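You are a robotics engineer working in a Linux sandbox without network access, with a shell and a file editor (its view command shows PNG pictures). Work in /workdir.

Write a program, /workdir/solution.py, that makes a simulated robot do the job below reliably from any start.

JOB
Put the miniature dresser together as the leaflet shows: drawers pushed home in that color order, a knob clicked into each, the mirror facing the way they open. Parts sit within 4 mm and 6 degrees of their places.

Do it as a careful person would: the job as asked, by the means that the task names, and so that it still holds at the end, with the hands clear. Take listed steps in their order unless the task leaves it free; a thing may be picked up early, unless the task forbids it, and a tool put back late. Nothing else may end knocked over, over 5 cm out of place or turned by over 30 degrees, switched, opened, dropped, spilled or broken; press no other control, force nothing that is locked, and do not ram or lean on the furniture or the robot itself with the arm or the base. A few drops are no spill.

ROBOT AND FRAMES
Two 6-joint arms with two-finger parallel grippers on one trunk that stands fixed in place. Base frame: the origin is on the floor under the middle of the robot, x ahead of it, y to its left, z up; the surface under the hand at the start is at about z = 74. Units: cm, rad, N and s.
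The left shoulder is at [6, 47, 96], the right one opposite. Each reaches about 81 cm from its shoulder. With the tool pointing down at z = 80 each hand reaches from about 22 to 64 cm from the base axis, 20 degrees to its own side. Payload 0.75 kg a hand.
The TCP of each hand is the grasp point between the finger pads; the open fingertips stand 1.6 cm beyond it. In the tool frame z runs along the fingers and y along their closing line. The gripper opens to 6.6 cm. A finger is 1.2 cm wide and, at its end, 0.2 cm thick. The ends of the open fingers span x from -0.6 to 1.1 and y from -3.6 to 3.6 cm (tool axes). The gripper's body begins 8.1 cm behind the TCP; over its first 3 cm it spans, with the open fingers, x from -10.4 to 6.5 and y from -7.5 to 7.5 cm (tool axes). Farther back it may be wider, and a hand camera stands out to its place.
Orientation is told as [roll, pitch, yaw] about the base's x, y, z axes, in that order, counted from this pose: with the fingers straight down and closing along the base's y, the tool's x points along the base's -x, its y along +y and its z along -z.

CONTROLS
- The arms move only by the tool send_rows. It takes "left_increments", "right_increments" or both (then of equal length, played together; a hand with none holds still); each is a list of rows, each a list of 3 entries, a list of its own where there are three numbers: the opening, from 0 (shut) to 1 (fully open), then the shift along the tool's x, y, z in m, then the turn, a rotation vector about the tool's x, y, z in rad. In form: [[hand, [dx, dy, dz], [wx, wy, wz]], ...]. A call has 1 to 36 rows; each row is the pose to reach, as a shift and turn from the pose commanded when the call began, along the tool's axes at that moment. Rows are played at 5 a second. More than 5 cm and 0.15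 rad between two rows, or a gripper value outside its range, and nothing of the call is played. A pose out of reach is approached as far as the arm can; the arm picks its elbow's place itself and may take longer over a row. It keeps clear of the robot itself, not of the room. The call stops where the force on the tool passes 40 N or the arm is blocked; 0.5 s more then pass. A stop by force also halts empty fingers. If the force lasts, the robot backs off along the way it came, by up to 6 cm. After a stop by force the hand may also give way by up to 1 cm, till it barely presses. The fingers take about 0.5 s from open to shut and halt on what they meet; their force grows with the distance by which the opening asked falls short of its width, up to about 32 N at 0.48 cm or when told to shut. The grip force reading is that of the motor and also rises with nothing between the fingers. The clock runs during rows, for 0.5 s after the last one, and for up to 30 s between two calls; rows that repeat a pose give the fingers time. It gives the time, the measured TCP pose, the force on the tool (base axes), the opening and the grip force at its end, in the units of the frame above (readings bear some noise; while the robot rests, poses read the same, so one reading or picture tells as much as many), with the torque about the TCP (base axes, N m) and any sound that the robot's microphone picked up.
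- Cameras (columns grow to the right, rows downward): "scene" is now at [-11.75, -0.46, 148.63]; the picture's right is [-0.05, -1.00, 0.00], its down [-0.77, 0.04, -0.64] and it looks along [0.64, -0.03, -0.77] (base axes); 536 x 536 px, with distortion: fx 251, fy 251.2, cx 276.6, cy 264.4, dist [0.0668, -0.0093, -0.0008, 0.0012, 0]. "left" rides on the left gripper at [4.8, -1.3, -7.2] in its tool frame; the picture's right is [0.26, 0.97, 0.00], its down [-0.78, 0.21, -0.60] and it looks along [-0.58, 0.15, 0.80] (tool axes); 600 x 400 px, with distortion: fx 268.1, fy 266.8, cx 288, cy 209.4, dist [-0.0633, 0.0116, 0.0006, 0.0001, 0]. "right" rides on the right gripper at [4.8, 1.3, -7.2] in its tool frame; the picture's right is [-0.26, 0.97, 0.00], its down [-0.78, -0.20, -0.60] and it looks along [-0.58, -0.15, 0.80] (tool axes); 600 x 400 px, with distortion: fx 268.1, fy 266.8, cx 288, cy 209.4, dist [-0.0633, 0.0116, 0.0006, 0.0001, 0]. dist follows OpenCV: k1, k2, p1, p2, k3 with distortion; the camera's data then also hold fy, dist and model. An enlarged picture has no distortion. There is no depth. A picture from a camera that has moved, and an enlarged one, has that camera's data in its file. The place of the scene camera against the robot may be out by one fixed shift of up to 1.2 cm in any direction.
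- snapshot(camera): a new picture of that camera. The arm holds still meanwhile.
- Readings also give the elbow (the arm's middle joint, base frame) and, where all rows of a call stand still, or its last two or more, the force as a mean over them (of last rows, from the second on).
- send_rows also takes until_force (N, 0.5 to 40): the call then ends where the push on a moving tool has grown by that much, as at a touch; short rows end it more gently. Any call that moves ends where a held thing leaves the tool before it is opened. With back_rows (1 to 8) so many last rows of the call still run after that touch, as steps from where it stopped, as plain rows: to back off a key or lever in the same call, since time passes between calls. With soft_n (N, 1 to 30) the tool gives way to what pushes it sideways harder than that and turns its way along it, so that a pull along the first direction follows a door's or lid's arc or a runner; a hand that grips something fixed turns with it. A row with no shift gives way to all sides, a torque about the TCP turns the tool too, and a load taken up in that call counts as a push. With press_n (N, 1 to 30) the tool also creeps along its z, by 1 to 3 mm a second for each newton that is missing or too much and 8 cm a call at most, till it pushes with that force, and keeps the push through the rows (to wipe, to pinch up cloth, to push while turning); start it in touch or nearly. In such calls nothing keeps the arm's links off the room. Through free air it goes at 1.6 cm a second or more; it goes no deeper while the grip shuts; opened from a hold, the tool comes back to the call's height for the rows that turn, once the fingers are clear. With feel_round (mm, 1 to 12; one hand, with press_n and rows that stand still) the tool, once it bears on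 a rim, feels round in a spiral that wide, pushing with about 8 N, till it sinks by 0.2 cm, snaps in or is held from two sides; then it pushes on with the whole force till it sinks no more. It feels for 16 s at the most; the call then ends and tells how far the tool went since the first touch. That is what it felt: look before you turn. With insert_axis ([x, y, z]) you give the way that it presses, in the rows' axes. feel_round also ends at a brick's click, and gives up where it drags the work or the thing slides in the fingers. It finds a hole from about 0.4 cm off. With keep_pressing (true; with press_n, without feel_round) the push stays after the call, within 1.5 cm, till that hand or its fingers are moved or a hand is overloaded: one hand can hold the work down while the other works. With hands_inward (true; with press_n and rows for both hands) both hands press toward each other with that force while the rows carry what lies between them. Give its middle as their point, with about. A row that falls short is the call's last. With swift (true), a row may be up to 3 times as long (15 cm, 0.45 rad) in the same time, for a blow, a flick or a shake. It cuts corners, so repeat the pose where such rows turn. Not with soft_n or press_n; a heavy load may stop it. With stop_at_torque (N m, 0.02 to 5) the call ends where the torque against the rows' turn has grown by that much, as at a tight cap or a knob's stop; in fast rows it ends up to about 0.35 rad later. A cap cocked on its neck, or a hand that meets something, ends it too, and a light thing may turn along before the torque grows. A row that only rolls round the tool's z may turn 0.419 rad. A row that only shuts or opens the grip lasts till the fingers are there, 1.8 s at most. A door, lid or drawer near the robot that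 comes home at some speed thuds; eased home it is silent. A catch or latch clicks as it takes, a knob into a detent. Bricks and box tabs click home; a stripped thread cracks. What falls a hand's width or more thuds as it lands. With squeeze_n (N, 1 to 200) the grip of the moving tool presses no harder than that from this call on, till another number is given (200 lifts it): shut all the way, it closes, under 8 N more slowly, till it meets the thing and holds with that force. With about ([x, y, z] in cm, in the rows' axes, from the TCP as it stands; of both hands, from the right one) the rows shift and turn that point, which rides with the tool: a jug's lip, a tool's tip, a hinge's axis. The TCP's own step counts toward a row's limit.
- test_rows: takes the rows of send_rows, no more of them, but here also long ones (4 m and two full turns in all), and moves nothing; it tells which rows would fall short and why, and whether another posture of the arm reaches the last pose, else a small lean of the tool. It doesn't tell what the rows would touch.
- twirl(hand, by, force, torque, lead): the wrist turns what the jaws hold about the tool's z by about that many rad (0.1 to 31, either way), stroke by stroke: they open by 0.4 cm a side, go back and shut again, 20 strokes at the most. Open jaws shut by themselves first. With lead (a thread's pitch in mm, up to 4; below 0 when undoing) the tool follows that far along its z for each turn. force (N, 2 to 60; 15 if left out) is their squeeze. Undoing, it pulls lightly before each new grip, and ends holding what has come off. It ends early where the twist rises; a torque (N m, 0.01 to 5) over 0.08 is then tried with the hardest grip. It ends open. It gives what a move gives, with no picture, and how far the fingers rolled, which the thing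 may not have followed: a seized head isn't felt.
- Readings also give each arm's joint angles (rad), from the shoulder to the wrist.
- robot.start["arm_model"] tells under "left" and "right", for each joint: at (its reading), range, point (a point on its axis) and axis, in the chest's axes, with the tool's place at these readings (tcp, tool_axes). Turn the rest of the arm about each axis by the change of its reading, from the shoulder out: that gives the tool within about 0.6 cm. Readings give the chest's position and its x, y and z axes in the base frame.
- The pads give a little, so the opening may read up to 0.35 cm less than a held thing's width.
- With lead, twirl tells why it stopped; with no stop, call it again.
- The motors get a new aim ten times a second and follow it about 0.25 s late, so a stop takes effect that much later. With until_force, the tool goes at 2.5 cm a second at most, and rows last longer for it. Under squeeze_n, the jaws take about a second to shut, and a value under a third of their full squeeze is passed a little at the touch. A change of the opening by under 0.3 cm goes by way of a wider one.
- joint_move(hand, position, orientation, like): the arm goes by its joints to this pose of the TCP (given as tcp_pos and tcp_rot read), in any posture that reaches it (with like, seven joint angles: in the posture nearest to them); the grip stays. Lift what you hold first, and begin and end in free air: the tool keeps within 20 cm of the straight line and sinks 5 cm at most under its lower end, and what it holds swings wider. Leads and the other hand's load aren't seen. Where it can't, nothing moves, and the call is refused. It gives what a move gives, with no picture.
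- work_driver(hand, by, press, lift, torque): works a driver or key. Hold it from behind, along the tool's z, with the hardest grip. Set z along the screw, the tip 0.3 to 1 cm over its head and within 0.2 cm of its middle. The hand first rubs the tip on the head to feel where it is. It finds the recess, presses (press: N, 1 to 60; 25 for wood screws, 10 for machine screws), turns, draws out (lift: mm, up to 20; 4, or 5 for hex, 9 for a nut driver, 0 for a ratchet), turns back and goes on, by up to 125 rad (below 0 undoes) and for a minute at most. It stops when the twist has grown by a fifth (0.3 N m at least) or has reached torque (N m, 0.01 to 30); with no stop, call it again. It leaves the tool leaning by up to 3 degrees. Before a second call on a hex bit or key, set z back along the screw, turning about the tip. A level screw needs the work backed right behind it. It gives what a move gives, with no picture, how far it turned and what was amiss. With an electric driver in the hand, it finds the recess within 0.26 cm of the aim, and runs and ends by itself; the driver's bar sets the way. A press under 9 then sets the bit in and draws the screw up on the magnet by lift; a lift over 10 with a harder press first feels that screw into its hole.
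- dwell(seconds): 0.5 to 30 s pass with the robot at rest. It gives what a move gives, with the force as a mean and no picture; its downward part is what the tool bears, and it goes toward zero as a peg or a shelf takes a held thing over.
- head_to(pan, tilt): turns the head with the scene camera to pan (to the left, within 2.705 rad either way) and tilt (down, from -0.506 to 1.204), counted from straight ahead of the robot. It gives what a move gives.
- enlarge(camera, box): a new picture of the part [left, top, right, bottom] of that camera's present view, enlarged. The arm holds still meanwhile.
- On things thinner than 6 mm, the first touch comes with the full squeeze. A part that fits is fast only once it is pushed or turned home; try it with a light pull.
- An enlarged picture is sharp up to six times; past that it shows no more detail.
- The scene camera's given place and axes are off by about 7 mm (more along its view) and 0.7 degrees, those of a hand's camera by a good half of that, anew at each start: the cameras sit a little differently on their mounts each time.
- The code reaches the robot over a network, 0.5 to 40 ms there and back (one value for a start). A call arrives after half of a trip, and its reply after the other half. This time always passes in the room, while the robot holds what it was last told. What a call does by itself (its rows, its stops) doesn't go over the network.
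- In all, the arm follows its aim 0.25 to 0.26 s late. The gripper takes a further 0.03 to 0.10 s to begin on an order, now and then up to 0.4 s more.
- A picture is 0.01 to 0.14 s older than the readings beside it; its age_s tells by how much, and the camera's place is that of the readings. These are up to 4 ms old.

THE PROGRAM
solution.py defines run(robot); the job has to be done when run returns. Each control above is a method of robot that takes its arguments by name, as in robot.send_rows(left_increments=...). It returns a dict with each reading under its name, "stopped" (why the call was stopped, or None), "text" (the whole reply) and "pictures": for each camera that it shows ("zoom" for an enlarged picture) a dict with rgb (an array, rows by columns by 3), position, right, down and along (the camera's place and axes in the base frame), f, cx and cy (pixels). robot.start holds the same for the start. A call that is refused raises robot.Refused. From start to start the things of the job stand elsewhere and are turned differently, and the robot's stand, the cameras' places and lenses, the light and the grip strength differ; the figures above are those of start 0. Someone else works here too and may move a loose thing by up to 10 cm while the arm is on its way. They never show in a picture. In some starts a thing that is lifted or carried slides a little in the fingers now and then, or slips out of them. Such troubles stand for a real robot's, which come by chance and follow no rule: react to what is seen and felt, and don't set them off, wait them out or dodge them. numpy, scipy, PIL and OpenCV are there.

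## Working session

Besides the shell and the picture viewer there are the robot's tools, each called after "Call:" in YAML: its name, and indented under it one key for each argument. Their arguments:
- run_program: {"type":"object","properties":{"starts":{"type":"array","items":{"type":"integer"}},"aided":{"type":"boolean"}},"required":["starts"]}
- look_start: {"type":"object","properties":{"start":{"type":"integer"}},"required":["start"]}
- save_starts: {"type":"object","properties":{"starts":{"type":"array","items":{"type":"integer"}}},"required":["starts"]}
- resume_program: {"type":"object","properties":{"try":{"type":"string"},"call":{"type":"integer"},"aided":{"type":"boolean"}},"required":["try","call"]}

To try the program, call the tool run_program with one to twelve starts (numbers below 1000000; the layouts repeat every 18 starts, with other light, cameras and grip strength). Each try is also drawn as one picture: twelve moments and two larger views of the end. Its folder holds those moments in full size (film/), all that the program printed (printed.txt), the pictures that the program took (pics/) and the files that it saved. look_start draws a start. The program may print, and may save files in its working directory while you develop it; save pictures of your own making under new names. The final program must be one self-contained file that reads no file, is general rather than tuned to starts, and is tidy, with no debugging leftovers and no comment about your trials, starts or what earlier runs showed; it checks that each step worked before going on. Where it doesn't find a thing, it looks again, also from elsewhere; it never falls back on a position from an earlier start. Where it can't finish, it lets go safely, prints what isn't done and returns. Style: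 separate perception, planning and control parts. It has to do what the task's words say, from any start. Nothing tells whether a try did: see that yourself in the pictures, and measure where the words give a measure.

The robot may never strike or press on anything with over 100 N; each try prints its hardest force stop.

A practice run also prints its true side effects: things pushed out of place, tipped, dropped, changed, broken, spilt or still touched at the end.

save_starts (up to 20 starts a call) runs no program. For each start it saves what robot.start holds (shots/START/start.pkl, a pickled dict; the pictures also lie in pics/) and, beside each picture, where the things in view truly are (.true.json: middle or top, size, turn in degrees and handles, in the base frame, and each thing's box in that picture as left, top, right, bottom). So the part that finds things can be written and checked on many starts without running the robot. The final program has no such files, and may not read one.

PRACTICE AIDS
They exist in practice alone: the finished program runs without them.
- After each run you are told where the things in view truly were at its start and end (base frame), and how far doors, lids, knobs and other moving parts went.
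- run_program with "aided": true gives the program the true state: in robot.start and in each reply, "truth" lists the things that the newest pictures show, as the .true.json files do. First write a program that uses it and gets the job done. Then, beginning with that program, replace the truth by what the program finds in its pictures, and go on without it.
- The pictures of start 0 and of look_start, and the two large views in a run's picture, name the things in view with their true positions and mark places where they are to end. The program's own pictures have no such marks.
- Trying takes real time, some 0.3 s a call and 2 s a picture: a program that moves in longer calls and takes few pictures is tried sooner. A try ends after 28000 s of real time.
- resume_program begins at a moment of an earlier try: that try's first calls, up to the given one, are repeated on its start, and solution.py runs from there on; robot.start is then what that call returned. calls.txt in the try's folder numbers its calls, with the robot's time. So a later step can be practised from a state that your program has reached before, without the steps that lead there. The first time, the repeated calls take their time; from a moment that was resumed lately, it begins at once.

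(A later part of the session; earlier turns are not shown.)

View /workdir/shots/0/pics/000_scene.png

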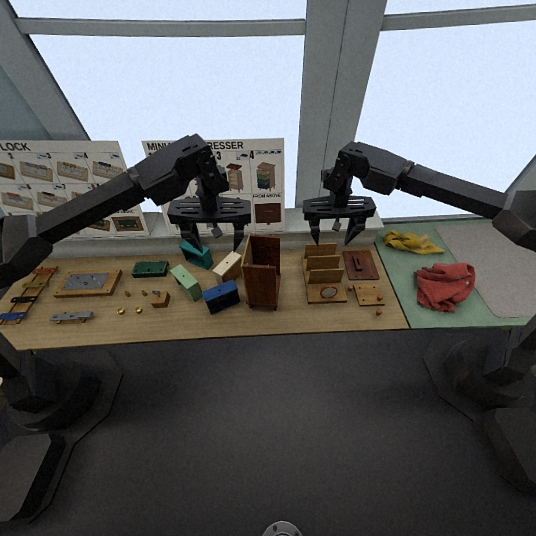

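```bash
cd /workdir; python3 -c "
import json,pickle
for s in range(18):
    seen={}
    for c in ['scene','left','right']:
        d=json.load(open(f'shots/{s}/pics/000_{c}.true.json'))
        for t in d['things']:
            seen[(t['name'],tuple(t['centre']))]=t
    st=pickle.load(open(f'shots/{s}/start.pkl','rb'))
    print('== start',s, st['left_tcp_pos'],st['right_tcp_pos'],st['chest position'],st['head pan, tilt'], st['pictures']['scene']['position'])
    for t in seen.values():
        print('   ',t['name'],t['centre'],t['size'],t['yaw'],t['tilt'],t['foot_top_z'],{k:v for k,v in t.items() if k not in ('name','centre','size','yaw','tilt','foot_top_z','box')} or '')
"
```

```text
== start 0 [26.92, 10.72, 109.48] [31.97, -15.11, 105.37] [0.01, -0.02, 96.0] [-0.052, 0.878] [-11.75  -0.46 148.63]
    miniature dresser [37.4, 2.5, 85.7] [13.4, 10.2, 23.4] -9.0 0 [74.0, 97.3] 
    shelf board [40.0, -18.7, 78.6] [11.5, 8.9, 0.5] -90.0 90 [74.2, 83.1] 
    shelf board [46.0, -18.7, 78.6] [11.5, 8.9, 0.5] -90.0 90 [74.2, 83.1] 
    shelf board [52.0, -18.7, 78.6] [11.5, 8.9, 0.5] -90.0 90 [74.2, 83.1] 
    dresser top [48.5, -33.8, 75.2] [14.0, 10.9, 2.4] -2.0 0 [74.0, 76.4] 
    oval mirror [34.0, -18.7, 78.3] [5.8, 0.8, 8.1] -90.0 0 [74.3, 82.4] 
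    blue drawer [33.8, 16.3, 78.4] [10.6, 4.0, 8.9] 115.0 0 [74.0, 82.9] 
    teal drawer [53.1, 27.4, 78.4] [10.6, 4.0, 8.9] 60.0 0 [74.0, 82.9] 
    green drawer [40.1, 28.6, 78.4] [10.6, 4.0, 8.9] 42.0 0 [74.0, 82.9] 
    cream drawer [45.0, 14.9, 78.4] [10.6, 4.0, 8.9] -36.0 0 [74.0, 82.9] 
    copper knob [37.0, -27.2, 75.4] [1.7, 1.7, 2.8] 13.0 0 [74.0, 76.7] 
    copper knob [32.5, -35.7, 75.8] [1.7, 1.7, 2.8] 90.0 0 [74.4, 77.1] 
    copper knob [27.4, -33.9, 75.4] [1.7, 1.7, 2.8] -15.0 0 [74.0, 76.7] 
    leaflet [64.2, 15.3, 99.5] [42.0, 13.6, 29.0] -90.0 0 [85.0, 114.0] 
    door key [36.2, 37.5, 77.5] [2.6, 1.5, 6.7] -90.0 0 [74.2, 80.9] 
== start 1 [27.35, 9.42, 105.24] [31.83, -15.41, 105.26] [-0.01, 0.01, 95.99] [-0.091, 0.937] [-12.19  -0.78 148.1 ]
    miniature dresser [49.8, -2.2, 85.7] [13.4, 10.2, 23.4] -90.0 0 [74.0, 97.3] 
    shelf board [40.0, -18.7, 78.6] [11.5, 8.9, 0.5] -90.0 90 [74.2, 83.1] 
    shelf board [46.0, -18.7, 78.6] [11.5, 8.9, 0.5] -90.0 90 [74.2, 83.1] 
    shelf board [52.0, -18.7, 78.6] [11.5, 8.9, 0.5] -90.0 90 [74.2, 83.1] 
    dresser top [49.4, -32.7, 75.2] [14.0, 10.9, 2.4] -2.0 0 [74.0, 76.4] 
    oval mirror [34.0, -18.7, 78.3] [5.8, 0.8, 8.1] -90.0 0 [74.3, 82.4] 
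    blue drawer [40.3, 14.9, 78.4] [10.6, 4.0, 8.9] -176.0 0 [74.0, 82.9] 
    teal drawer [48.6, 23.1, 78.4] [10.6, 4.0, 8.9] -8.0 0 [74.0, 82.9] 
    green drawer [33.3, 26.4, 78.4] [10.6, 4.0, 8.9] -172.0 0 [74.0, 82.9] 
    cream drawer [53.3, 12.2, 78.4] [10.6, 4.0, 8.9] -102.0 0 [74.0, 82.9] 
    copper knob [27.9, -29.1, 75.4] [1.7, 1.7, 2.8] 157.0 0 [74.0, 76.7] 
    copper knob [36.3, -40.7, 75.4] [1.7, 1.7, 2.8] -108.0 0 [74.0, 76.7] 
    copper knob [36.4, -0.9, 75.4] [1.7, 1.7, 2.8] -36.0 0 [74.0, 76.7] 
    copper knob [29.0, -16.3, 75.4] [1.7, 1.7, 2.8] 127.0 0 [74.0, 76.7] 
    leaflet [64.1, 13.8, 99.5] [42.0, 13.6, 29.0] -90.0 0 [85.0, 114.0] 
    door key [36.3, 37.5, 77.5] [2.6, 1.5, 6.7] -90.0 0 [74.2, 80.9] 
== start 2 [28.57, 4.4, 105.11] [29.71, -19.28, 109.85] [-0.01, -0.02, 96.02] [-0.101, 0.855] [-11.62  -0.92 148.83]
    miniature dresser [49.8, -12.2, 85.7] [13.4, 10.2, 23.4] -90.0 0 [74.0, 97.3] 
    shelf board [40.0, -28.7, 78.6] [11.5, 8.9, 0.5] -90.0 90 [74.2, 83.1] 
    shelf board [46.0, -28.7, 78.6] [11.5, 8.9, 0.5] -90.0 90 [74.2, 83.1] 
    shelf board [52.0, -28.7, 78.6] [11.5, 8.9, 0.5] -90.0 90 [74.2, 83.1] 
    dresser top [49.5, -43.4, 75.2] [14.0, 10.9, 2.4] 0.0 0 [74.0, 76.4] 
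    oval mirror [34.0, -28.7, 78.3] [5.8, 0.8, 8.1] -90.0 0 [74.3, 82.4] 
    blue drawer [35.7, 15.0, 78.4] [10.6, 4.0, 8.9] -90.0 0 [74.0, 82.9] 
    teal drawer [50.6, 15.7, 78.4] [10.6, 4.0, 8.9] 76.0 0 [74.0, 82.9] 
    green drawer [30.2, -2.3, 78.4] [10.6, 4.0, 8.9] 117.0 0 [74.0, 82.9] 
    cream drawer [45.8, 2.2, 78.4] [10.6, 4.0, 8.9] -31.0 0 [74.0, 82.9] 
    copper knob [29.5, -25.7, 75.4] [1.7, 1.7, 2.8] -25.0 0 [74.0, 76.7] 
    copper knob [37.5, -16.1, 75.4] [1.7, 1.7, 2.8] 32.0 0 [74.0, 76.7] 
    copper knob [27.5, -31.6, 75.4] [1.7, 1.7, 2.8] -159.0 0 [74.0, 76.7] 
    leaflet [64.2, 5.3, 99.5] [42.0, 13.6, 29.0] -90.0 0 [85.0, 114.0] 
    door key [36.3, 27.5, 77.5] [2.6, 1.5, 6.7] -90.0 0 [74.2, 80.9] 
    thumb nut [33.0, 34.0, 74.8] [1.9, 1.9, 1.6] 90.0 0 [74.0, 75.6] 
== start 3 [28.29, 6.06, 105.11] [35.7, -21.69, 105.28] [0.01, -0.0, 96.01] [-0.091, 0.979] [-12.51  -0.75 147.76]
    miniature dresser [55.3, -8.7, 85.7] [13.4, 10.2, 23.4] -93.0 0 [74.0, 97.3] 
    shelf board [45.0, -23.7, 78.6] [11.5, 8.9, 0.5] -90.0 90 [74.2, 83.1] 
    shelf board [51.0, -23.7, 78.6] [11.5, 8.9, 0.5] -90.0 90 [74.2, 83.1] 
    shelf board [57.0, -23.7, 78.6] [11.5, 8.9, 0.5] -90.0 90 [74.2, 83.1] 
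    dresser top [53.2, -42.1, 75.2] [14.0, 10.9, 2.4] -163.0 0 [74.0, 76.4] 
    oval mirror [39.0, -23.7, 78.3] [5.8, 0.8, 8.1] -90.0 0 [74.3, 82.4] 
    blue drawer [42.0, 20.4, 78.4] [10.6, 4.0, 8.9] 111.0 0 [74.0, 82.9] 
    teal drawer [50.0, 4.0, 78.4] [10.6, 4.0, 8.9] 2.0 0 [74.0, 82.9] 
    green drawer [57.6, 19.2, 78.4] [10.6, 4.0, 8.9] 99.0 0 [74.0, 82.9] 
    cream drawer [45.8, -6.8, 78.4] [10.6, 4.0, 8.9] 92.0 0 [74.0, 82.9] 
    copper knob [42.1, -32.2, 75.4] [1.7, 1.7, 2.8] -130.0 0 [74.0, 76.7] 
    copper knob [37.5, -40.7, 75.8] [1.7, 1.7, 2.8] 90.0 0 [74.4, 77.1] 
    copper knob [32.0, -38.3, 75.4] [1.7, 1.7, 2.8] 56.0 0 [74.0, 76.7] 
    copper knob [36.8, -11.4, 75.4] [1.7, 1.7, 2.8] 109.0 0 [74.0, 76.7] 
    door key [41.3, 32.5, 77.5] [2.6, 1.5, 6.7] -90.0 0 [74.2, 80.9] 
    leaflet [69.2, 10.3, 99.5] [42.0, 13.6, 29.0] -90.0 0 [85.0, 114.0] 
== start 4 [30.96, 17.26, 105.37] [27.7, -8.11, 105.29] [0.02, 0.01, 96.01] [0.089, 0.997] [-12.65   0.71 147.61]
    miniature dresser [44.7, 0.5, 85.7] [13.4, 10.2, 23.4] 92.0 0 [74.0, 97.3] 
    shelf board [40.0, -13.7, 78.6] [11.5, 8.9, 0.5] -90.0 90 [74.2, 83.1] 
    shelf board [46.0, -13.7, 78.6] [11.5, 8.9, 0.5] -90.0 90 [74.2, 83.1] 
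    shelf board [52.0, -13.7, 78.6] [11.5, 8.9, 0.5] -90.0 90 [74.2, 83.1] 
    dresser top [49.5, -28.4, 75.2] [14.0, 10.9, 2.4] 0.0 0 [74.0, 76.4] 
    oval mirror [34.0, -13.7, 78.3] [5.8, 0.8, 8.1] -90.0 0 [74.3, 82.4] 
    blue drawer [35.9, 16.8, 78.4] [10.6, 4.0, 8.9] -178.0 0 [74.0, 82.9] 
    teal drawer [46.0, 25.6, 78.4] [10.6, 4.0, 8.9] 81.0 0 [74.0, 82.9] 
    green drawer [34.9, 33.2, 78.4] [10.6, 4.0, 8.9] -125.0 0 [74.0, 82.9] 
    cream drawer [51.6, 11.9, 78.4] [10.6, 4.0, 8.9] -171.0 0 [74.0, 82.9] 
    copper knob [30.3, 9.9, 75.4] [1.7, 1.7, 2.8] 65.0 0 [74.0, 76.7] 
    copper knob [28.1, -31.6, 75.4] [1.7, 1.7, 2.8] -76.0 0 [74.0, 76.7] 
    copper knob [32.5, -2.6, 75.4] [1.7, 1.7, 2.8] 136.0 0 [74.0, 76.7] 
    leaflet [64.1, 20.3, 99.5] [42.0, 13.6, 29.0] -90.0 0 [85.0, 114.0] 
    door key [36.2, 42.5, 77.5] [2.6, 1.5, 6.7] -90.0 0 [74.2, 80.9] 
    thumb nut [33.0, 49.0, 74.8] [1.9, 1.9, 1.6] 90.0 0 [74.0, 75.6] 
== start 5 [33.19, 12.24, 105.2] [31.79, -15.53, 105.36] [0.02, -0.02, 96.0] [0.035, 0.754] [-10.96   0.34 149.78]
    miniature dresser [50.0, 1.8, 85.7] [13.4, 10.2, 23.4] -89.0 0 [74.0, 97.3] 
    shelf board [40.0, -13.7, 78.6] [11.5, 8.9, 0.5] -90.0 90 [74.2, 83.1] 
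    shelf board [46.0, -13.7, 78.6] [11.5, 8.9, 0.5] -90.0 90 [74.2, 83.1] 
    shelf board [52.0, -13.7, 78.6] [11.5, 8.9, 0.5] -90.0 90 [74.2, 83.1] 
    dresser top [48.5, -29.8, 75.2] [14.0, 10.9, 2.4] -5.0 0 [74.0, 76.4] 
    oval mirror [34.0, -13.7, 78.3] [5.8, 0.8, 8.1] -90.0 0 [74.3, 82.4] 
    blue drawer [39.3, 2.6, 78.4] [10.6, 4.0, 8.9] 109.0 0 [74.0, 82.9] 
    teal drawer [51.9, 31.5, 78.4] [10.6, 4.0, 8.9] -84.0 0 [74.0, 82.9] 
    green drawer [33.2, 20.6, 78.4] [10.6, 4.0, 8.9] -89.0 0 [74.0, 82.9] 
    cream drawer [52.1, 13.4, 78.4] [10.6, 4.0, 8.9] -12.0 0 [74.0, 82.9] 
    copper knob [27.3, -30.2, 75.4] [1.7, 1.7, 2.8] 20.0 0 [74.0, 76.7] 
    copper knob [33.8, -22.1, 74.8] [1.7, 1.7, 2.8] -178.0 90 [73.8, 75.8] 
    copper knob [26.7, 6.7, 75.4] [1.7, 1.7, 2.8] -89.0 0 [74.0, 76.7] 
    leaflet [64.2, 20.3, 99.5] [42.0, 13.6, 29.0] -90.0 0 [85.0, 114.0] 
    door key [36.3, 42.5, 77.5] [2.6, 1.5, 6.7] -90.0 0 [74.2, 80.9] 
== start 6 [27.32, 9.66, 105.37] [27.33, -9.32, 105.29] [-0.01, -0.0, 95.96] [-0.079, 0.927] [-12.11  -0.67 148.19]
    miniature dresser [34.6, 3.2, 85.7] [13.4, 10.2, 23.4] -157.0 0 [74.0, 97.3] 
    shelf board [40.0, -18.7, 78.6] [11.5, 8.9, 0.5] -90.0 90 [74.2, 83.1] 
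    shelf board [46.0, -18.7, 78.6] [11.5, 8.9, 0.5] -90.0 90 [74.2, 83.1] 
    shelf board [52.0, -18.7, 78.6] [11.5, 8.9, 0.5] -90.0 90 [74.2, 83.1] 
    dresser top [49.2, -35.1, 75.2] [14.0, 10.9, 2.4] 175.0 0 [74.0, 76.4] 
    oval mirror [34.0, -18.7, 78.3] [5.8, 0.8, 8.1] -90.0 0 [74.3, 82.4] 
    blue drawer [50.5, 30.9, 78.4] [10.6, 4.0, 8.9] -24.0 0 [74.0, 82.9] 
    teal drawer [44.7, 18.5, 78.4] [10.6, 4.0, 8.9] -12.0 0 [74.0, 82.9] 
    green drawer [31.9, 23.6, 78.4] [10.6, 4.0, 8.9] -33.0 0 [74.0, 82.9] 
    cream drawer [49.9, -2.5, 78.4] [10.6, 4.0, 8.9] -79.0 0 [74.0, 82.9] 
    copper knob [29.6, -28.8, 75.4] [1.7, 1.7, 2.8] 110.0 0 [74.0, 76.7] 
    copper knob [29.2, -17.4, 75.4] [1.7, 1.7, 2.8] 71.0 0 [74.0, 76.7] 
    copper knob [54.9, -11.1, 75.4] [1.7, 1.7, 2.8] 22.0 0 [74.0, 76.7] 
    copper knob [27.8, -40.3, 75.4] [1.7, 1.7, 2.8] -24.0 0 [74.0, 76.7] 
    leaflet [64.2, 15.3, 99.5] [42.0, 13.6, 29.0] -90.0 0 [85.0, 114.0] 
    door key [36.2, 37.5, 77.5] [2.6, 1.5, 6.7] -90.0 0 [74.2, 80.9] 
== start 7 [27.12, 10.21, 107.59] [25.85, -13.02, 110.51] [0.01, -0.0, 95.99] [-0.026, 0.838] [-11.47  -0.25 148.99]
    miniature dresser [49.8, -2.2, 85.7] [13.4, 10.2, 23.4] -90.0 0 [74.0, 97.3] 
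    shelf board [40.0, -18.7, 78.6] [11.5, 8.9, 0.5] -90.0 90 [74.2, 83.1] 
    shelf board [46.0, -18.7, 78.6] [11.5, 8.9, 0.5] -90.0 90 [74.2, 83.1] 
    shelf board [52.0, -18.7, 78.6] [11.5, 8.9, 0.5] -90.0 90 [74.2, 83.1] 
    dresser top [49.5, -33.4, 75.2] [14.0, 10.9, 2.4] 0.0 0 [74.0, 76.4] 
    oval mirror [34.0, -18.7, 78.3] [5.8, 0.8, 8.1] -90.0 0 [74.3, 82.4] 
    blue drawer [37.8, 18.6, 78.4] [10.6, 4.0, 8.9] 163.0 0 [74.0, 82.9] 
    teal drawer [50.9, 12.5, 78.4] [10.6, 4.0, 8.9] -56.0 0 [74.0, 82.9] 
    green drawer [48.6, 30.3, 78.4] [10.6, 4.0, 8.9] -5.0 0 [74.0, 82.9] 
    cream drawer [33.2, -0.2, 78.4] [10.6, 4.0, 8.9] -93.0 0 [74.0, 82.9] 
    copper knob [35.7, -26.2, 75.4] [1.7, 1.7, 2.8] -131.0 0 [74.0, 76.7] 
    copper knob [39.1, -27.9, 75.4] [1.7, 1.7, 2.8] -81.0 0 [74.0, 76.7] 
    copper knob [28.3, -24.7, 75.4] [1.7, 1.7, 2.8] 17.0 180 [74.0, 76.8] 
    copper knob [43.1, -11.3, 75.4] [1.7, 1.7, 2.8] -54.0 0 [74.0, 76.7] 
    leaflet [64.2, 15.3, 99.5] [42.0, 13.6, 29.0] -90.0 0 [85.0, 114.0] 
    door key [36.3, 37.5, 77.5] [2.6, 1.5, 6.7] -90.0 0 [74.2, 80.9] 
== start 8 [30.98, 17.26, 108.36] [27.36, -9.17, 105.21] [0.0, -0.02, 96.01] [-0.03, 0.796] [-11.21  -0.29 149.39]
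    miniature dresser [50.3, -3.2, 85.7] [13.4, 10.2, 23.4] -87.0 0 [74.0, 97.3] 
    shelf board [40.0, -18.7, 78.6] [11.5, 8.9, 0.5] -90.0 90 [74.2, 83.1] 
    shelf board [46.0, -18.7, 78.6] [11.5, 8.9, 0.5] -90.0 90 [74.2, 83.1] 
    shelf board [52.0, -18.7, 78.6] [11.5, 8.9, 0.5] -90.0 90 [74.2, 83.1] 
    dresser top [48.8, -35.7, 75.2] [14.0, 10.9, 2.4] -22.0 0 [74.0, 76.4] 
    oval mirror [34.0, -18.7, 78.3] [5.8, 0.8, 8.1] -90.0 0 [74.3, 82.4] 
    blue drawer [38.6, 11.4, 78.4] [10.6, 4.0, 8.9] -142.0 0 [74.0, 82.9] 
    teal drawer [46.2, 34.4, 78.4] [10.6, 4.0, 8.9] 179.0 0 [74.0, 82.9] 
    green drawer [33.6, 30.4, 78.4] [10.6, 4.0, 8.9] -180.0 0 [74.0, 82.9] 
    cream drawer [48.9, 22.0, 78.4] [10.6, 4.0, 8.9] -24.0 0 [74.0, 82.9] 
    copper knob [34.3, -4.2, 75.4] [1.7, 1.7, 2.8] 45.0 0 [74.0, 76.7] 
    copper knob [34.8, -0.1, 75.4] [1.7, 1.7, 2.8] -62.0 0 [74.0, 76.7] 
    copper knob [39.1, 0.9, 75.4] [1.7, 1.7, 2.8] -55.0 0 [74.0, 76.7] 
    copper knob [26.9, -27.8, 75.4] [1.7, 1.7, 2.8] 47.0 0 [74.0, 76.7] 
    leaflet [64.2, 15.3, 99.5] [42.0, 13.6, 29.0] -90.0 0 [85.0, 114.0] 
    door key [36.3, 37.5, 77.5] [2.6, 1.5, 6.7] -90.0 0 [74.2, 80.9] 
== start 9 [33.04, 12.58, 105.31] [31.51, -16.09, 108.13] [0.01, -0.02, 96.02] [0.03, 0.864] [-11.64   0.26 148.75]
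    miniature dresser [44.1, -4.5, 85.7] [13.4, 10.2, 23.4] -88.0 0 [74.0, 97.3] 
    shelf board [40.0, -18.7, 78.6] [11.5, 8.9, 0.5] -90.0 90 [74.2, 83.1] 
    shelf board [46.0, -18.7, 78.6] [11.5, 8.9, 0.5] -90.0 90 [74.2, 83.1] 
    shelf board [52.0, -18.7, 78.6] [11.5, 8.9, 0.5] -90.0 90 [74.2, 83.1] 
    dresser top [49.9, -35.1, 75.2] [14.0, 10.9, 2.4] 0.0 0 [74.0, 76.4] 
    oval mirror [34.0, -18.7, 78.3] [5.8, 0.8, 8.1] -90.0 0 [74.3, 82.4] 
    blue drawer [36.6, 11.7, 78.4] [10.6, 4.0, 8.9] -109.0 0 [74.0, 82.9] 
    teal drawer [48.8, 26.1, 78.4] [10.6, 4.0, 8.9] -106.0 0 [74.0, 82.9] 
    green drawer [33.8, 25.1, 78.4] [10.6, 4.0, 8.9] -90.0 0 [74.0, 82.9] 
    cream drawer [49.2, 12.6, 78.4] [10.6, 4.0, 8.9] -92.0 0 [74.0, 82.9] 
    copper knob [29.1, 3.2, 75.4] [1.7, 1.7, 2.8] 176.0 0 [74.0, 76.7] 
    copper knob [30.9, -26.2, 75.4] [1.7, 1.7, 2.8] 73.0 0 [74.0, 76.7] 
    copper knob [40.1, -27.8, 75.4] [1.7, 1.7, 2.8] 81.0 0 [74.0, 76.7] 
    leaflet [64.2, 15.3, 99.5] [42.0, 13.6, 29.0] -90.0 0 [85.0, 114.0] 
    door key [36.2, 37.5, 77.5] [2.6, 1.5, 6.7] -90.0 0 [74.2, 80.9] 
    thumb nut [33.0, 44.0, 74.8] [1.9, 1.9, 1.6] 90.0 0 [74.0, 75.6] 
== start 10 [28.17, 6.65, 108.88] [31.91, -15.18, 105.4] [0.0, -0.0, 96.0] [-0.138, 0.855] [-11.67  -1.26 148.83]
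    miniature dresser [55.0, -3.0, 85.7] [13.4, 10.2, 23.4] -98.0 0 [74.0, 97.3] 
    shelf board [45.0, -23.7, 78.6] [11.5, 8.9, 0.5] -90.0 90 [74.2, 83.1] 
    shelf board [51.0, -23.7, 78.6] [11.5, 8.9, 0.5] -90.0 90 [74.2, 83.1] 
    shelf board [57.0, -23.7, 78.6] [11.5, 8.9, 0.5] -90.0 90 [74.2, 83.1] 
    dresser top [54.4, -40.6, 75.2] [14.0, 10.9, 2.4] 59.0 0 [74.0, 76.4] 
    oval mirror [39.0, -23.7, 78.3] [5.8, 0.8, 8.1] -90.0 0 [74.3, 82.4] 
    blue drawer [45.3, 0.0, 78.4] [10.6, 4.0, 8.9] 90.0 0 [74.0, 82.9] 
    teal drawer [55.3, 19.1, 78.4] [10.6, 4.0, 8.9] -79.0 0 [74.0, 82.9] 
    green drawer [47.5, 20.2, 78.4] [10.6, 4.0, 8.9] 78.0 0 [74.0, 82.9] 
    cream drawer [36.1, 13.6, 78.4] [10.6, 4.0, 8.9] 37.0 0 [74.0, 82.9] 
    copper knob [42.1, -10.6, 75.4] [1.7, 1.7, 2.8] 50.0 0 [74.0, 76.7] 
    copper knob [40.2, -45.4, 75.4] [1.7, 1.7, 2.8] 140.0 0 [74.0, 76.7] 
    copper knob [46.6, -8.3, 75.4] [1.7, 1.7, 2.8] 93.0 0 [74.0, 76.7] 
    copper knob [30.8, -45.2, 75.4] [1.7, 1.7, 2.8] 71.0 0 [74.0, 76.7] 
    leaflet [69.2, 10.3, 99.5] [42.0, 13.6, 29.0] -90.0 0 [85.0, 114.0] 
    door key [41.3, 32.5, 77.5] [2.6, 1.5, 6.7] -90.0 0 [74.2, 80.9] 
== start 11 [32.45, 14.13, 105.34] [31.59, -15.92, 105.37] [0.0, 0.01, 96.0] [0.112, 0.909] [-12.02   0.98 148.34]
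    miniature dresser [39.7, 3.1, 85.7] [13.4, 10.2, 23.4] 3.0 0 [74.0, 97.3] 
    shelf board [45.0, -13.7, 78.6] [11.5, 8.9, 0.5] -90.0 90 [74.2, 83.1] 
    shelf board [51.0, -13.7, 78.6] [11.5, 8.9, 0.5] -90.0 90 [74.2, 83.1] 
    shelf board [57.0, -13.7, 78.6] [11.5, 8.9, 0.5] -90.0 90 [74.2, 83.1] 
    dresser top [54.3, -28.4, 75.2] [14.0, 10.9, 2.4] 1.0 0 [74.0, 76.4] 
    oval mirror [39.0, -13.7, 78.3] [5.8, 0.8, 8.1] -90.0 0 [74.3, 82.4] 
    blue drawer [39.8, 17.0, 78.4] [10.6, 4.0, 8.9] -100.0 0 [74.0, 82.9] 
    teal drawer [58.2, 27.8, 78.4] [10.6, 4.0, 8.9] -82.0 0 [74.0, 82.9] 
    green drawer [45.7, 30.0, 78.4] [10.6, 4.0, 8.9] -68.0 0 [74.0, 82.9] 
    cream drawer [57.6, 16.1, 78.4] [10.6, 4.0, 8.9] -17.0 0 [74.0, 82.9] 
    copper knob [32.7, -24.5, 75.4] [1.7, 1.7, 2.8] -117.0 0 [74.0, 76.7] 
    copper knob [60.2, -7.3, 75.4] [1.7, 1.7, 2.8] -82.0 0 [74.0, 76.7] 
    copper knob [60.6, -20.0, 75.4] [1.7, 1.7, 2.8] -47.0 0 [74.0, 76.7] 
    copper knob [34.0, -11.1, 75.4] [1.7, 1.7, 2.8] 12.0 0 [74.0, 76.7] 
    leaflet [69.2, 20.3, 99.5] [42.0, 13.6, 29.0] -90.0 0 [85.0, 114.0] 
    door key [41.3, 42.5, 77.5] [2.6, 1.5, 6.7] -90.0 0 [74.2, 80.9] 
== start 12 [32.68, 13.55, 105.29] [32.74, -13.22, 105.31] [-0.01, 0.01, 95.99] [-0.065, 0.712] [-10.75  -0.65 150.18]
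    miniature dresser [52.4, 2.5, 85.7] [13.4, 10.2, 23.4] 99.0 0 [74.0, 97.3] 
    shelf board [45.0, -13.7, 78.6] [11.5, 8.9, 0.5] -90.0 90 [74.2, 83.1] 
    shelf board [51.0, -13.7, 78.6] [11.5, 8.9, 0.5] -90.0 90 [74.2, 83.1] 
    shelf board [57.0, -13.7, 78.6] [11.5, 8.9, 0.5] -90.0 90 [74.2, 83.1] 
    dresser top [54.2, -28.7, 75.2] [14.0, 10.9, 2.4] -1.0 0 [74.0, 76.4] 
    oval mirror [39.0, -13.7, 78.3] [5.8, 0.8, 8.1] -90.0 0 [74.3, 82.4] 
    blue drawer [37.8, 6.7, 78.4] [10.6, 4.0, 8.9] -62.0 0 [74.0, 82.9] 
    teal drawer [58.6, 29.1, 78.4] [10.6, 4.0, 8.9] 97.0 0 [74.0, 82.9] 
    green drawer [43.3, 27.7, 78.4] [10.6, 4.0, 8.9] 78.0 0 [74.0, 82.9] 
    cream drawer [55.5, 16.8, 78.4] [10.6, 4.0, 8.9] -90.0 0 [74.0, 82.9] 
    copper knob [31.9, -26.6, 75.4] [1.7, 1.7, 2.8] 8.0 0 [74.0, 76.7] 
    copper knob [35.1, -31.8, 75.4] [1.7, 1.7, 2.8] 7.0 0 [74.0, 76.7] 
    copper knob [35.0, -2.0, 75.4] [1.7, 1.7, 2.8] -67.0 0 [74.0, 76.7] 
    copper knob [45.8, -23.0, 74.9] [1.7, 1.7, 2.8] 89.0 90 [73.9, 75.8] 
    leaflet [69.2, 20.3, 99.5] [42.0, 13.6, 29.0] -90.0 0 [85.0, 114.0] 
    door key [41.3, 42.5, 77.5] [2.6, 1.5, 6.7] -90.0 0 [74.2, 80.9] 
== start 13 [31.76, 27.33, 112.34] [28.31, -5.22, 105.15] [-0.02, -0.0, 96.01] [0.054, 0.752] [-10.96   0.51 149.8 ]
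    miniature dresser [53.9, 7.2, 85.7] [13.4, 10.2, 23.4] -87.0 0 [74.0, 97.3] 
    shelf board [45.0, -8.7, 78.6] [11.5, 8.9, 0.5] -90.0 90 [74.2, 83.1] 
    shelf board [51.0, -8.7, 78.6] [11.5, 8.9, 0.5] -90.0 90 [74.2, 83.1] 
    shelf board [57.0, -8.7, 78.6] [11.5, 8.9, 0.5] -90.0 90 [74.2, 83.1] 
    dresser top [54.6, -23.4, 75.2] [14.0, 10.9, 2.4] 0.0 0 [74.0, 76.4] 
    oval mirror [39.0, -8.7, 78.3] [5.8, 0.8, 8.1] -90.0 0 [74.3, 82.4] 
    blue drawer [47.6, 21.5, 78.4] [10.6, 4.0, 8.9] -156.0 0 [74.0, 82.9] 
    teal drawer [47.3, 39.3, 78.4] [10.6, 4.0, 8.9] -52.0 0 [74.0, 82.9] 
    green drawer [32.8, 13.5, 78.4] [10.6, 4.0, 8.9] -101.0 0 [74.0, 82.9] 
    cream drawer [35.7, 29.6, 78.4] [10.6, 4.0, 8.9] 55.0 0 [74.0, 82.9] 
    copper knob [33.1, -26.9, 75.4] [1.7, 1.7, 2.8] 135.0 0 [74.0, 76.7] 
    copper knob [43.9, 6.3, 75.4] [1.7, 1.7, 2.8] -4.0 0 [74.0, 76.7] 
    copper knob [45.9, -26.3, 74.8] [1.7, 1.7, 2.8] 91.0 90 [73.7, 76.0] 
    leaflet [69.1, 25.3, 99.5] [42.0, 13.6, 29.0] -90.0 0 [85.0, 114.0] 
    door key [41.2, 47.5, 77.5] [2.6, 1.5, 6.7] -90.0 0 [74.2, 80.9] 
== start 14 [35.4, 22.3, 105.37] [27.71, -8.24, 109.18] [0.01, -0.0, 95.99] [0.246, 0.71] [-11.02   2.44 150.21]
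    miniature dresser [49.2, 9.7, 85.7] [13.4, 10.2, 23.4] -85.0 0 [74.0, 97.3] 
    shelf board [40.0, -8.7, 78.6] [11.5, 8.9, 0.5] -90.0 90 [74.2, 83.1] 
    shelf board [46.0, -8.7, 78.6] [11.5, 8.9, 0.5] -90.0 90 [74.2, 83.1] 
    shelf board [52.0, -8.7, 78.6] [11.5, 8.9, 0.5] -90.0 90 [74.2, 83.1] 
    dresser top [49.3, -23.5, 75.2] [14.0, 10.9, 2.4] 3.0 0 [74.0, 76.4] 
    oval mirror [34.0, -8.7, 78.3] [5.8, 0.8, 8.1] -90.0 0 [74.3, 82.4] 
    blue drawer [35.8, 20.0, 78.4] [10.6, 4.0, 8.9] 7.0 0 [74.0, 82.9] 
    teal drawer [47.0, 34.3, 78.4] [10.6, 4.0, 8.9] 42.0 0 [74.0, 82.9] 
    green drawer [34.3, 37.1, 78.4] [10.6, 4.0, 8.9] -3.0 0 [74.0, 82.9] 
    cream drawer [50.5, 21.0, 78.4] [10.6, 4.0, 8.9] 179.0 0 [74.0, 82.9] 
    copper knob [29.1, -9.8, 75.4] [1.7, 1.7, 2.8] -172.0 0 [74.0, 76.7] 
    copper knob [33.4, 6.3, 75.4] [1.7, 1.7, 2.8] 146.0 0 [74.0, 76.7] 
    copper knob [38.9, -28.6, 75.4] [1.7, 1.7, 2.8] 91.0 0 [74.0, 76.7] 
    copper knob [35.6, -17.1, 75.4] [1.7, 1.7, 2.8] -26.0 0 [74.0, 76.7] 
    leaflet [64.2, 25.3, 99.5] [42.0, 13.6, 29.0] -90.0 0 [85.0, 114.0] 
    door key [36.3, 47.5, 77.5] [2.6, 1.5, 6.7] -90.0 0 [74.2, 80.9] 
== start 15 [31.86, 15.35, 105.36] [31.07, -16.88, 105.4] [-0.0, 0.02, 96.0] [0.127, 0.876] [-11.8    1.14 148.64]
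    miniature dresser [52.6, 3.3, 85.7] [13.4, 10.2, 23.4] 93.0 0 [74.0, 97.3] 
    shelf board [45.0, -13.7, 78.6] [11.5, 8.9, 0.5] -90.0 90 [74.2, 83.1] 
    shelf board [51.0, -13.7, 78.6] [11.5, 8.9, 0.5] -90.0 90 [74.2, 83.1] 
    shelf board [57.0, -13.7, 78.6] [11.5, 8.9, 0.5] -90.0 90 [74.2, 83.1] 
    dresser top [52.9, -28.2, 75.2] [14.0, 10.9, 2.4] -4.0 0 [74.0, 76.4] 
    oval mirror [39.0, -13.7, 78.3] [5.8, 0.8, 8.1] -90.0 0 [74.3, 82.4] 
    blue drawer [36.5, -0.1, 78.4] [10.6, 4.0, 8.9] -125.0 0 [74.0, 82.9] 
    teal drawer [58.5, 19.0, 78.4] [10.6, 4.0, 8.9] -85.0 0 [74.0, 82.9] 
    green drawer [45.6, 30.0, 78.4] [10.6, 4.0, 8.9] 34.0 0 [74.0, 82.9] 
    cream drawer [45.6, 19.2, 78.4] [10.6, 4.0, 8.9] 20.0 0 [74.0, 82.9] 
    copper knob [37.5, -25.7, 75.8] [1.7, 1.7, 2.8] 90.0 0 [74.4, 77.1] 
    copper knob [40.1, -21.7, 75.4] [1.7, 1.7, 2.8] -116.0 0 [74.0, 76.7] 
    copper knob [36.0, -14.4, 75.4] [1.7, 1.7, 2.8] 38.0 0 [74.0, 76.7] 
    copper knob [44.4, 3.3, 75.4] [1.7, 1.7, 2.8] 2.0 0 [74.0, 76.7] 
    leaflet [69.2, 20.3, 99.5] [42.0, 13.6, 29.0] -90.0 0 [85.0, 114.0] 
    door key [41.3, 42.5, 77.5] [2.6, 1.5, 6.7] -90.0 0 [74.2, 80.9] 
== start 16 [27.87, 7.96, 105.28] [30.77, -17.44, 110.93] [0.0, -0.01, 95.99] [-0.033, 0.827] [-11.4   -0.32 149.08]
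    miniature dresser [38.3, 1.7, 85.7] [13.4, 10.2, 23.4] -119.0 0 [74.0, 97.3] 
    shelf board [40.0, -18.7, 78.6] [11.5, 8.9, 0.5] -90.0 90 [74.2, 83.1] 
    shelf board [46.0, -18.7, 78.6] [11.5, 8.9, 0.5] -90.0 90 [74.2, 83.1] 
    shelf board [52.0, -18.7, 78.6] [11.5, 8.9, 0.5] -90.0 90 [74.2, 83.1] 
    dresser top [46.3, -38.8, 75.2] [14.0, 10.9, 2.4] 177.0 0 [74.0, 76.4] 
    oval mirror [34.0, -18.7, 78.3] [5.8, 0.8, 8.1] -90.0 0 [74.3, 82.4] 
    blue drawer [29.9, 27.1, 78.4] [10.6, 4.0, 8.9] -79.0 0 [74.0, 82.9] 
    teal drawer [34.0, 14.5, 78.4] [10.6, 4.0, 8.9] -1.0 0 [74.0, 82.9] 
    green drawer [46.7, 26.4, 78.4] [10.6, 4.0, 8.9] 9.0 0 [74.0, 82.9] 
    cream drawer [52.8, 3.9, 78.4] [10.6, 4.0, 8.9] 40.0 0 [74.0, 82.9] 
    copper knob [30.3, -25.7, 75.4] [1.7, 1.7, 2.8] 170.0 0 [74.0, 76.7] 
    copper knob [27.6, -39.4, 75.4] [1.7, 1.7, 2.8] -100.0 0 [74.0, 76.7] 
    copper knob [27.2, -35.2, 75.4] [1.7, 1.7, 2.8] -75.0 0 [74.0, 76.7] 
    copper knob [27.2, -12.0, 75.4] [1.7, 1.7, 2.8] -129.0 0 [74.0, 76.7] 
    leaflet [64.2, 15.3, 99.5] [42.0, 13.6, 29.0] -90.0 0 [85.0, 114.0] 
    door key [36.2, 37.5, 77.5] [2.6, 1.5, 6.7] -90.0 0 [74.2, 80.9] 
== start 17 [35.2, 22.7, 105.37] [32.95, -12.69, 105.2] [0.0, 0.02, 96.0] [0.045, 0.782] [-11.14   0.43 149.51]
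    miniature dresser [52.0, 7.3, 85.7] [13.4, 10.2, 23.4] -73.0 0 [74.0, 97.3] 
    shelf board [45.0, -13.7, 78.6] [11.5, 8.9, 0.5] -90.0 90 [74.2, 83.1] 
    shelf board [51.0, -13.7, 78.6] [11.5, 8.9, 0.5] -90.0 90 [74.2, 83.1] 
    shelf board [57.0, -13.7, 78.6] [11.5, 8.9, 0.5] -90.0 90 [74.2, 83.1] 
    dresser top [54.5, -28.4, 75.2] [14.0, 10.9, 2.4] 0.0 0 [74.0, 76.4] 
    oval mirror [39.0, -13.7, 78.3] [5.8, 0.8, 8.1] -90.0 0 [74.3, 82.4] 
    blue drawer [37.6, 15.2, 78.4] [10.6, 4.0, 8.9] 120.0 0 [74.0, 82.9] 
    teal drawer [51.3, 32.5, 78.4] [10.6, 4.0, 8.9] 118.0 0 [74.0, 82.9] 
    green drawer [35.0, 32.7, 78.4] [10.6, 4.0, 8.9] -50.0 0 [74.0, 82.9] 
    cream drawer [53.9, 20.8, 78.4] [10.6, 4.0, 8.9] -164.0 0 [74.0, 82.9] 
    copper knob [33.2, -5.8, 75.4] [1.7, 1.7, 2.8] 116.0 0 [74.0, 76.7] 
    copper knob [32.2, -25.1, 75.4] [1.7, 1.7, 2.8] 115.0 0 [74.0, 76.7] 
    copper knob [34.1, -16.8, 75.4] [1.7, 1.7, 2.8] -157.0 0 [74.0, 76.7] 
    copper knob [34.2, 5.8, 75.4] [1.7, 1.7, 2.8] -74.0 0 [74.0, 76.7] 
    door key [41.3, 42.5, 77.5] [2.6, 1.5, 6.7] -90.0 0 [74.2, 80.9] 
    leaflet [69.4, 17.6, 99.5] [42.0, 13.6, 29.0] -90.0 0 [85.0, 114.0] 
```

```bash
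cd /workdir; mkdir -p v; python3 -c "
import cv2,numpy as np
ims=[]
for s in range(18):
    im=cv2.imread(f'shots/{s}/pics/000_scene.png')
    import json
    d=json.load(open(f'shots/{s}/pics/000_scene.true.json'))
    b=np.array([t['box'] for t in d['things'] if 'dresser' in t['name'] and 'mini' in t['name']])[0]
    cx=(b[0]+b[2])//2; cy=(b[1]+b[3])//2
    c=im[max(0,cy-130):cy+90, max(0,cx-150):cx+150]
    c=cv2.resize(c,(600,440),interpolation=cv2.INTER_CUBIC)
    cv2.putText(c,str(s),(5,25),0,1,(0,0,255),2)
    ims.append(c)
for k in range(2):
    g=np.vstack([np.hstack(ims[k*9+r*3:k*9+r*3+3]) for r in range(3)])
    cv2.imwrite(f'v/grid{k}.png',g)
"
```

```text
(no output)
```

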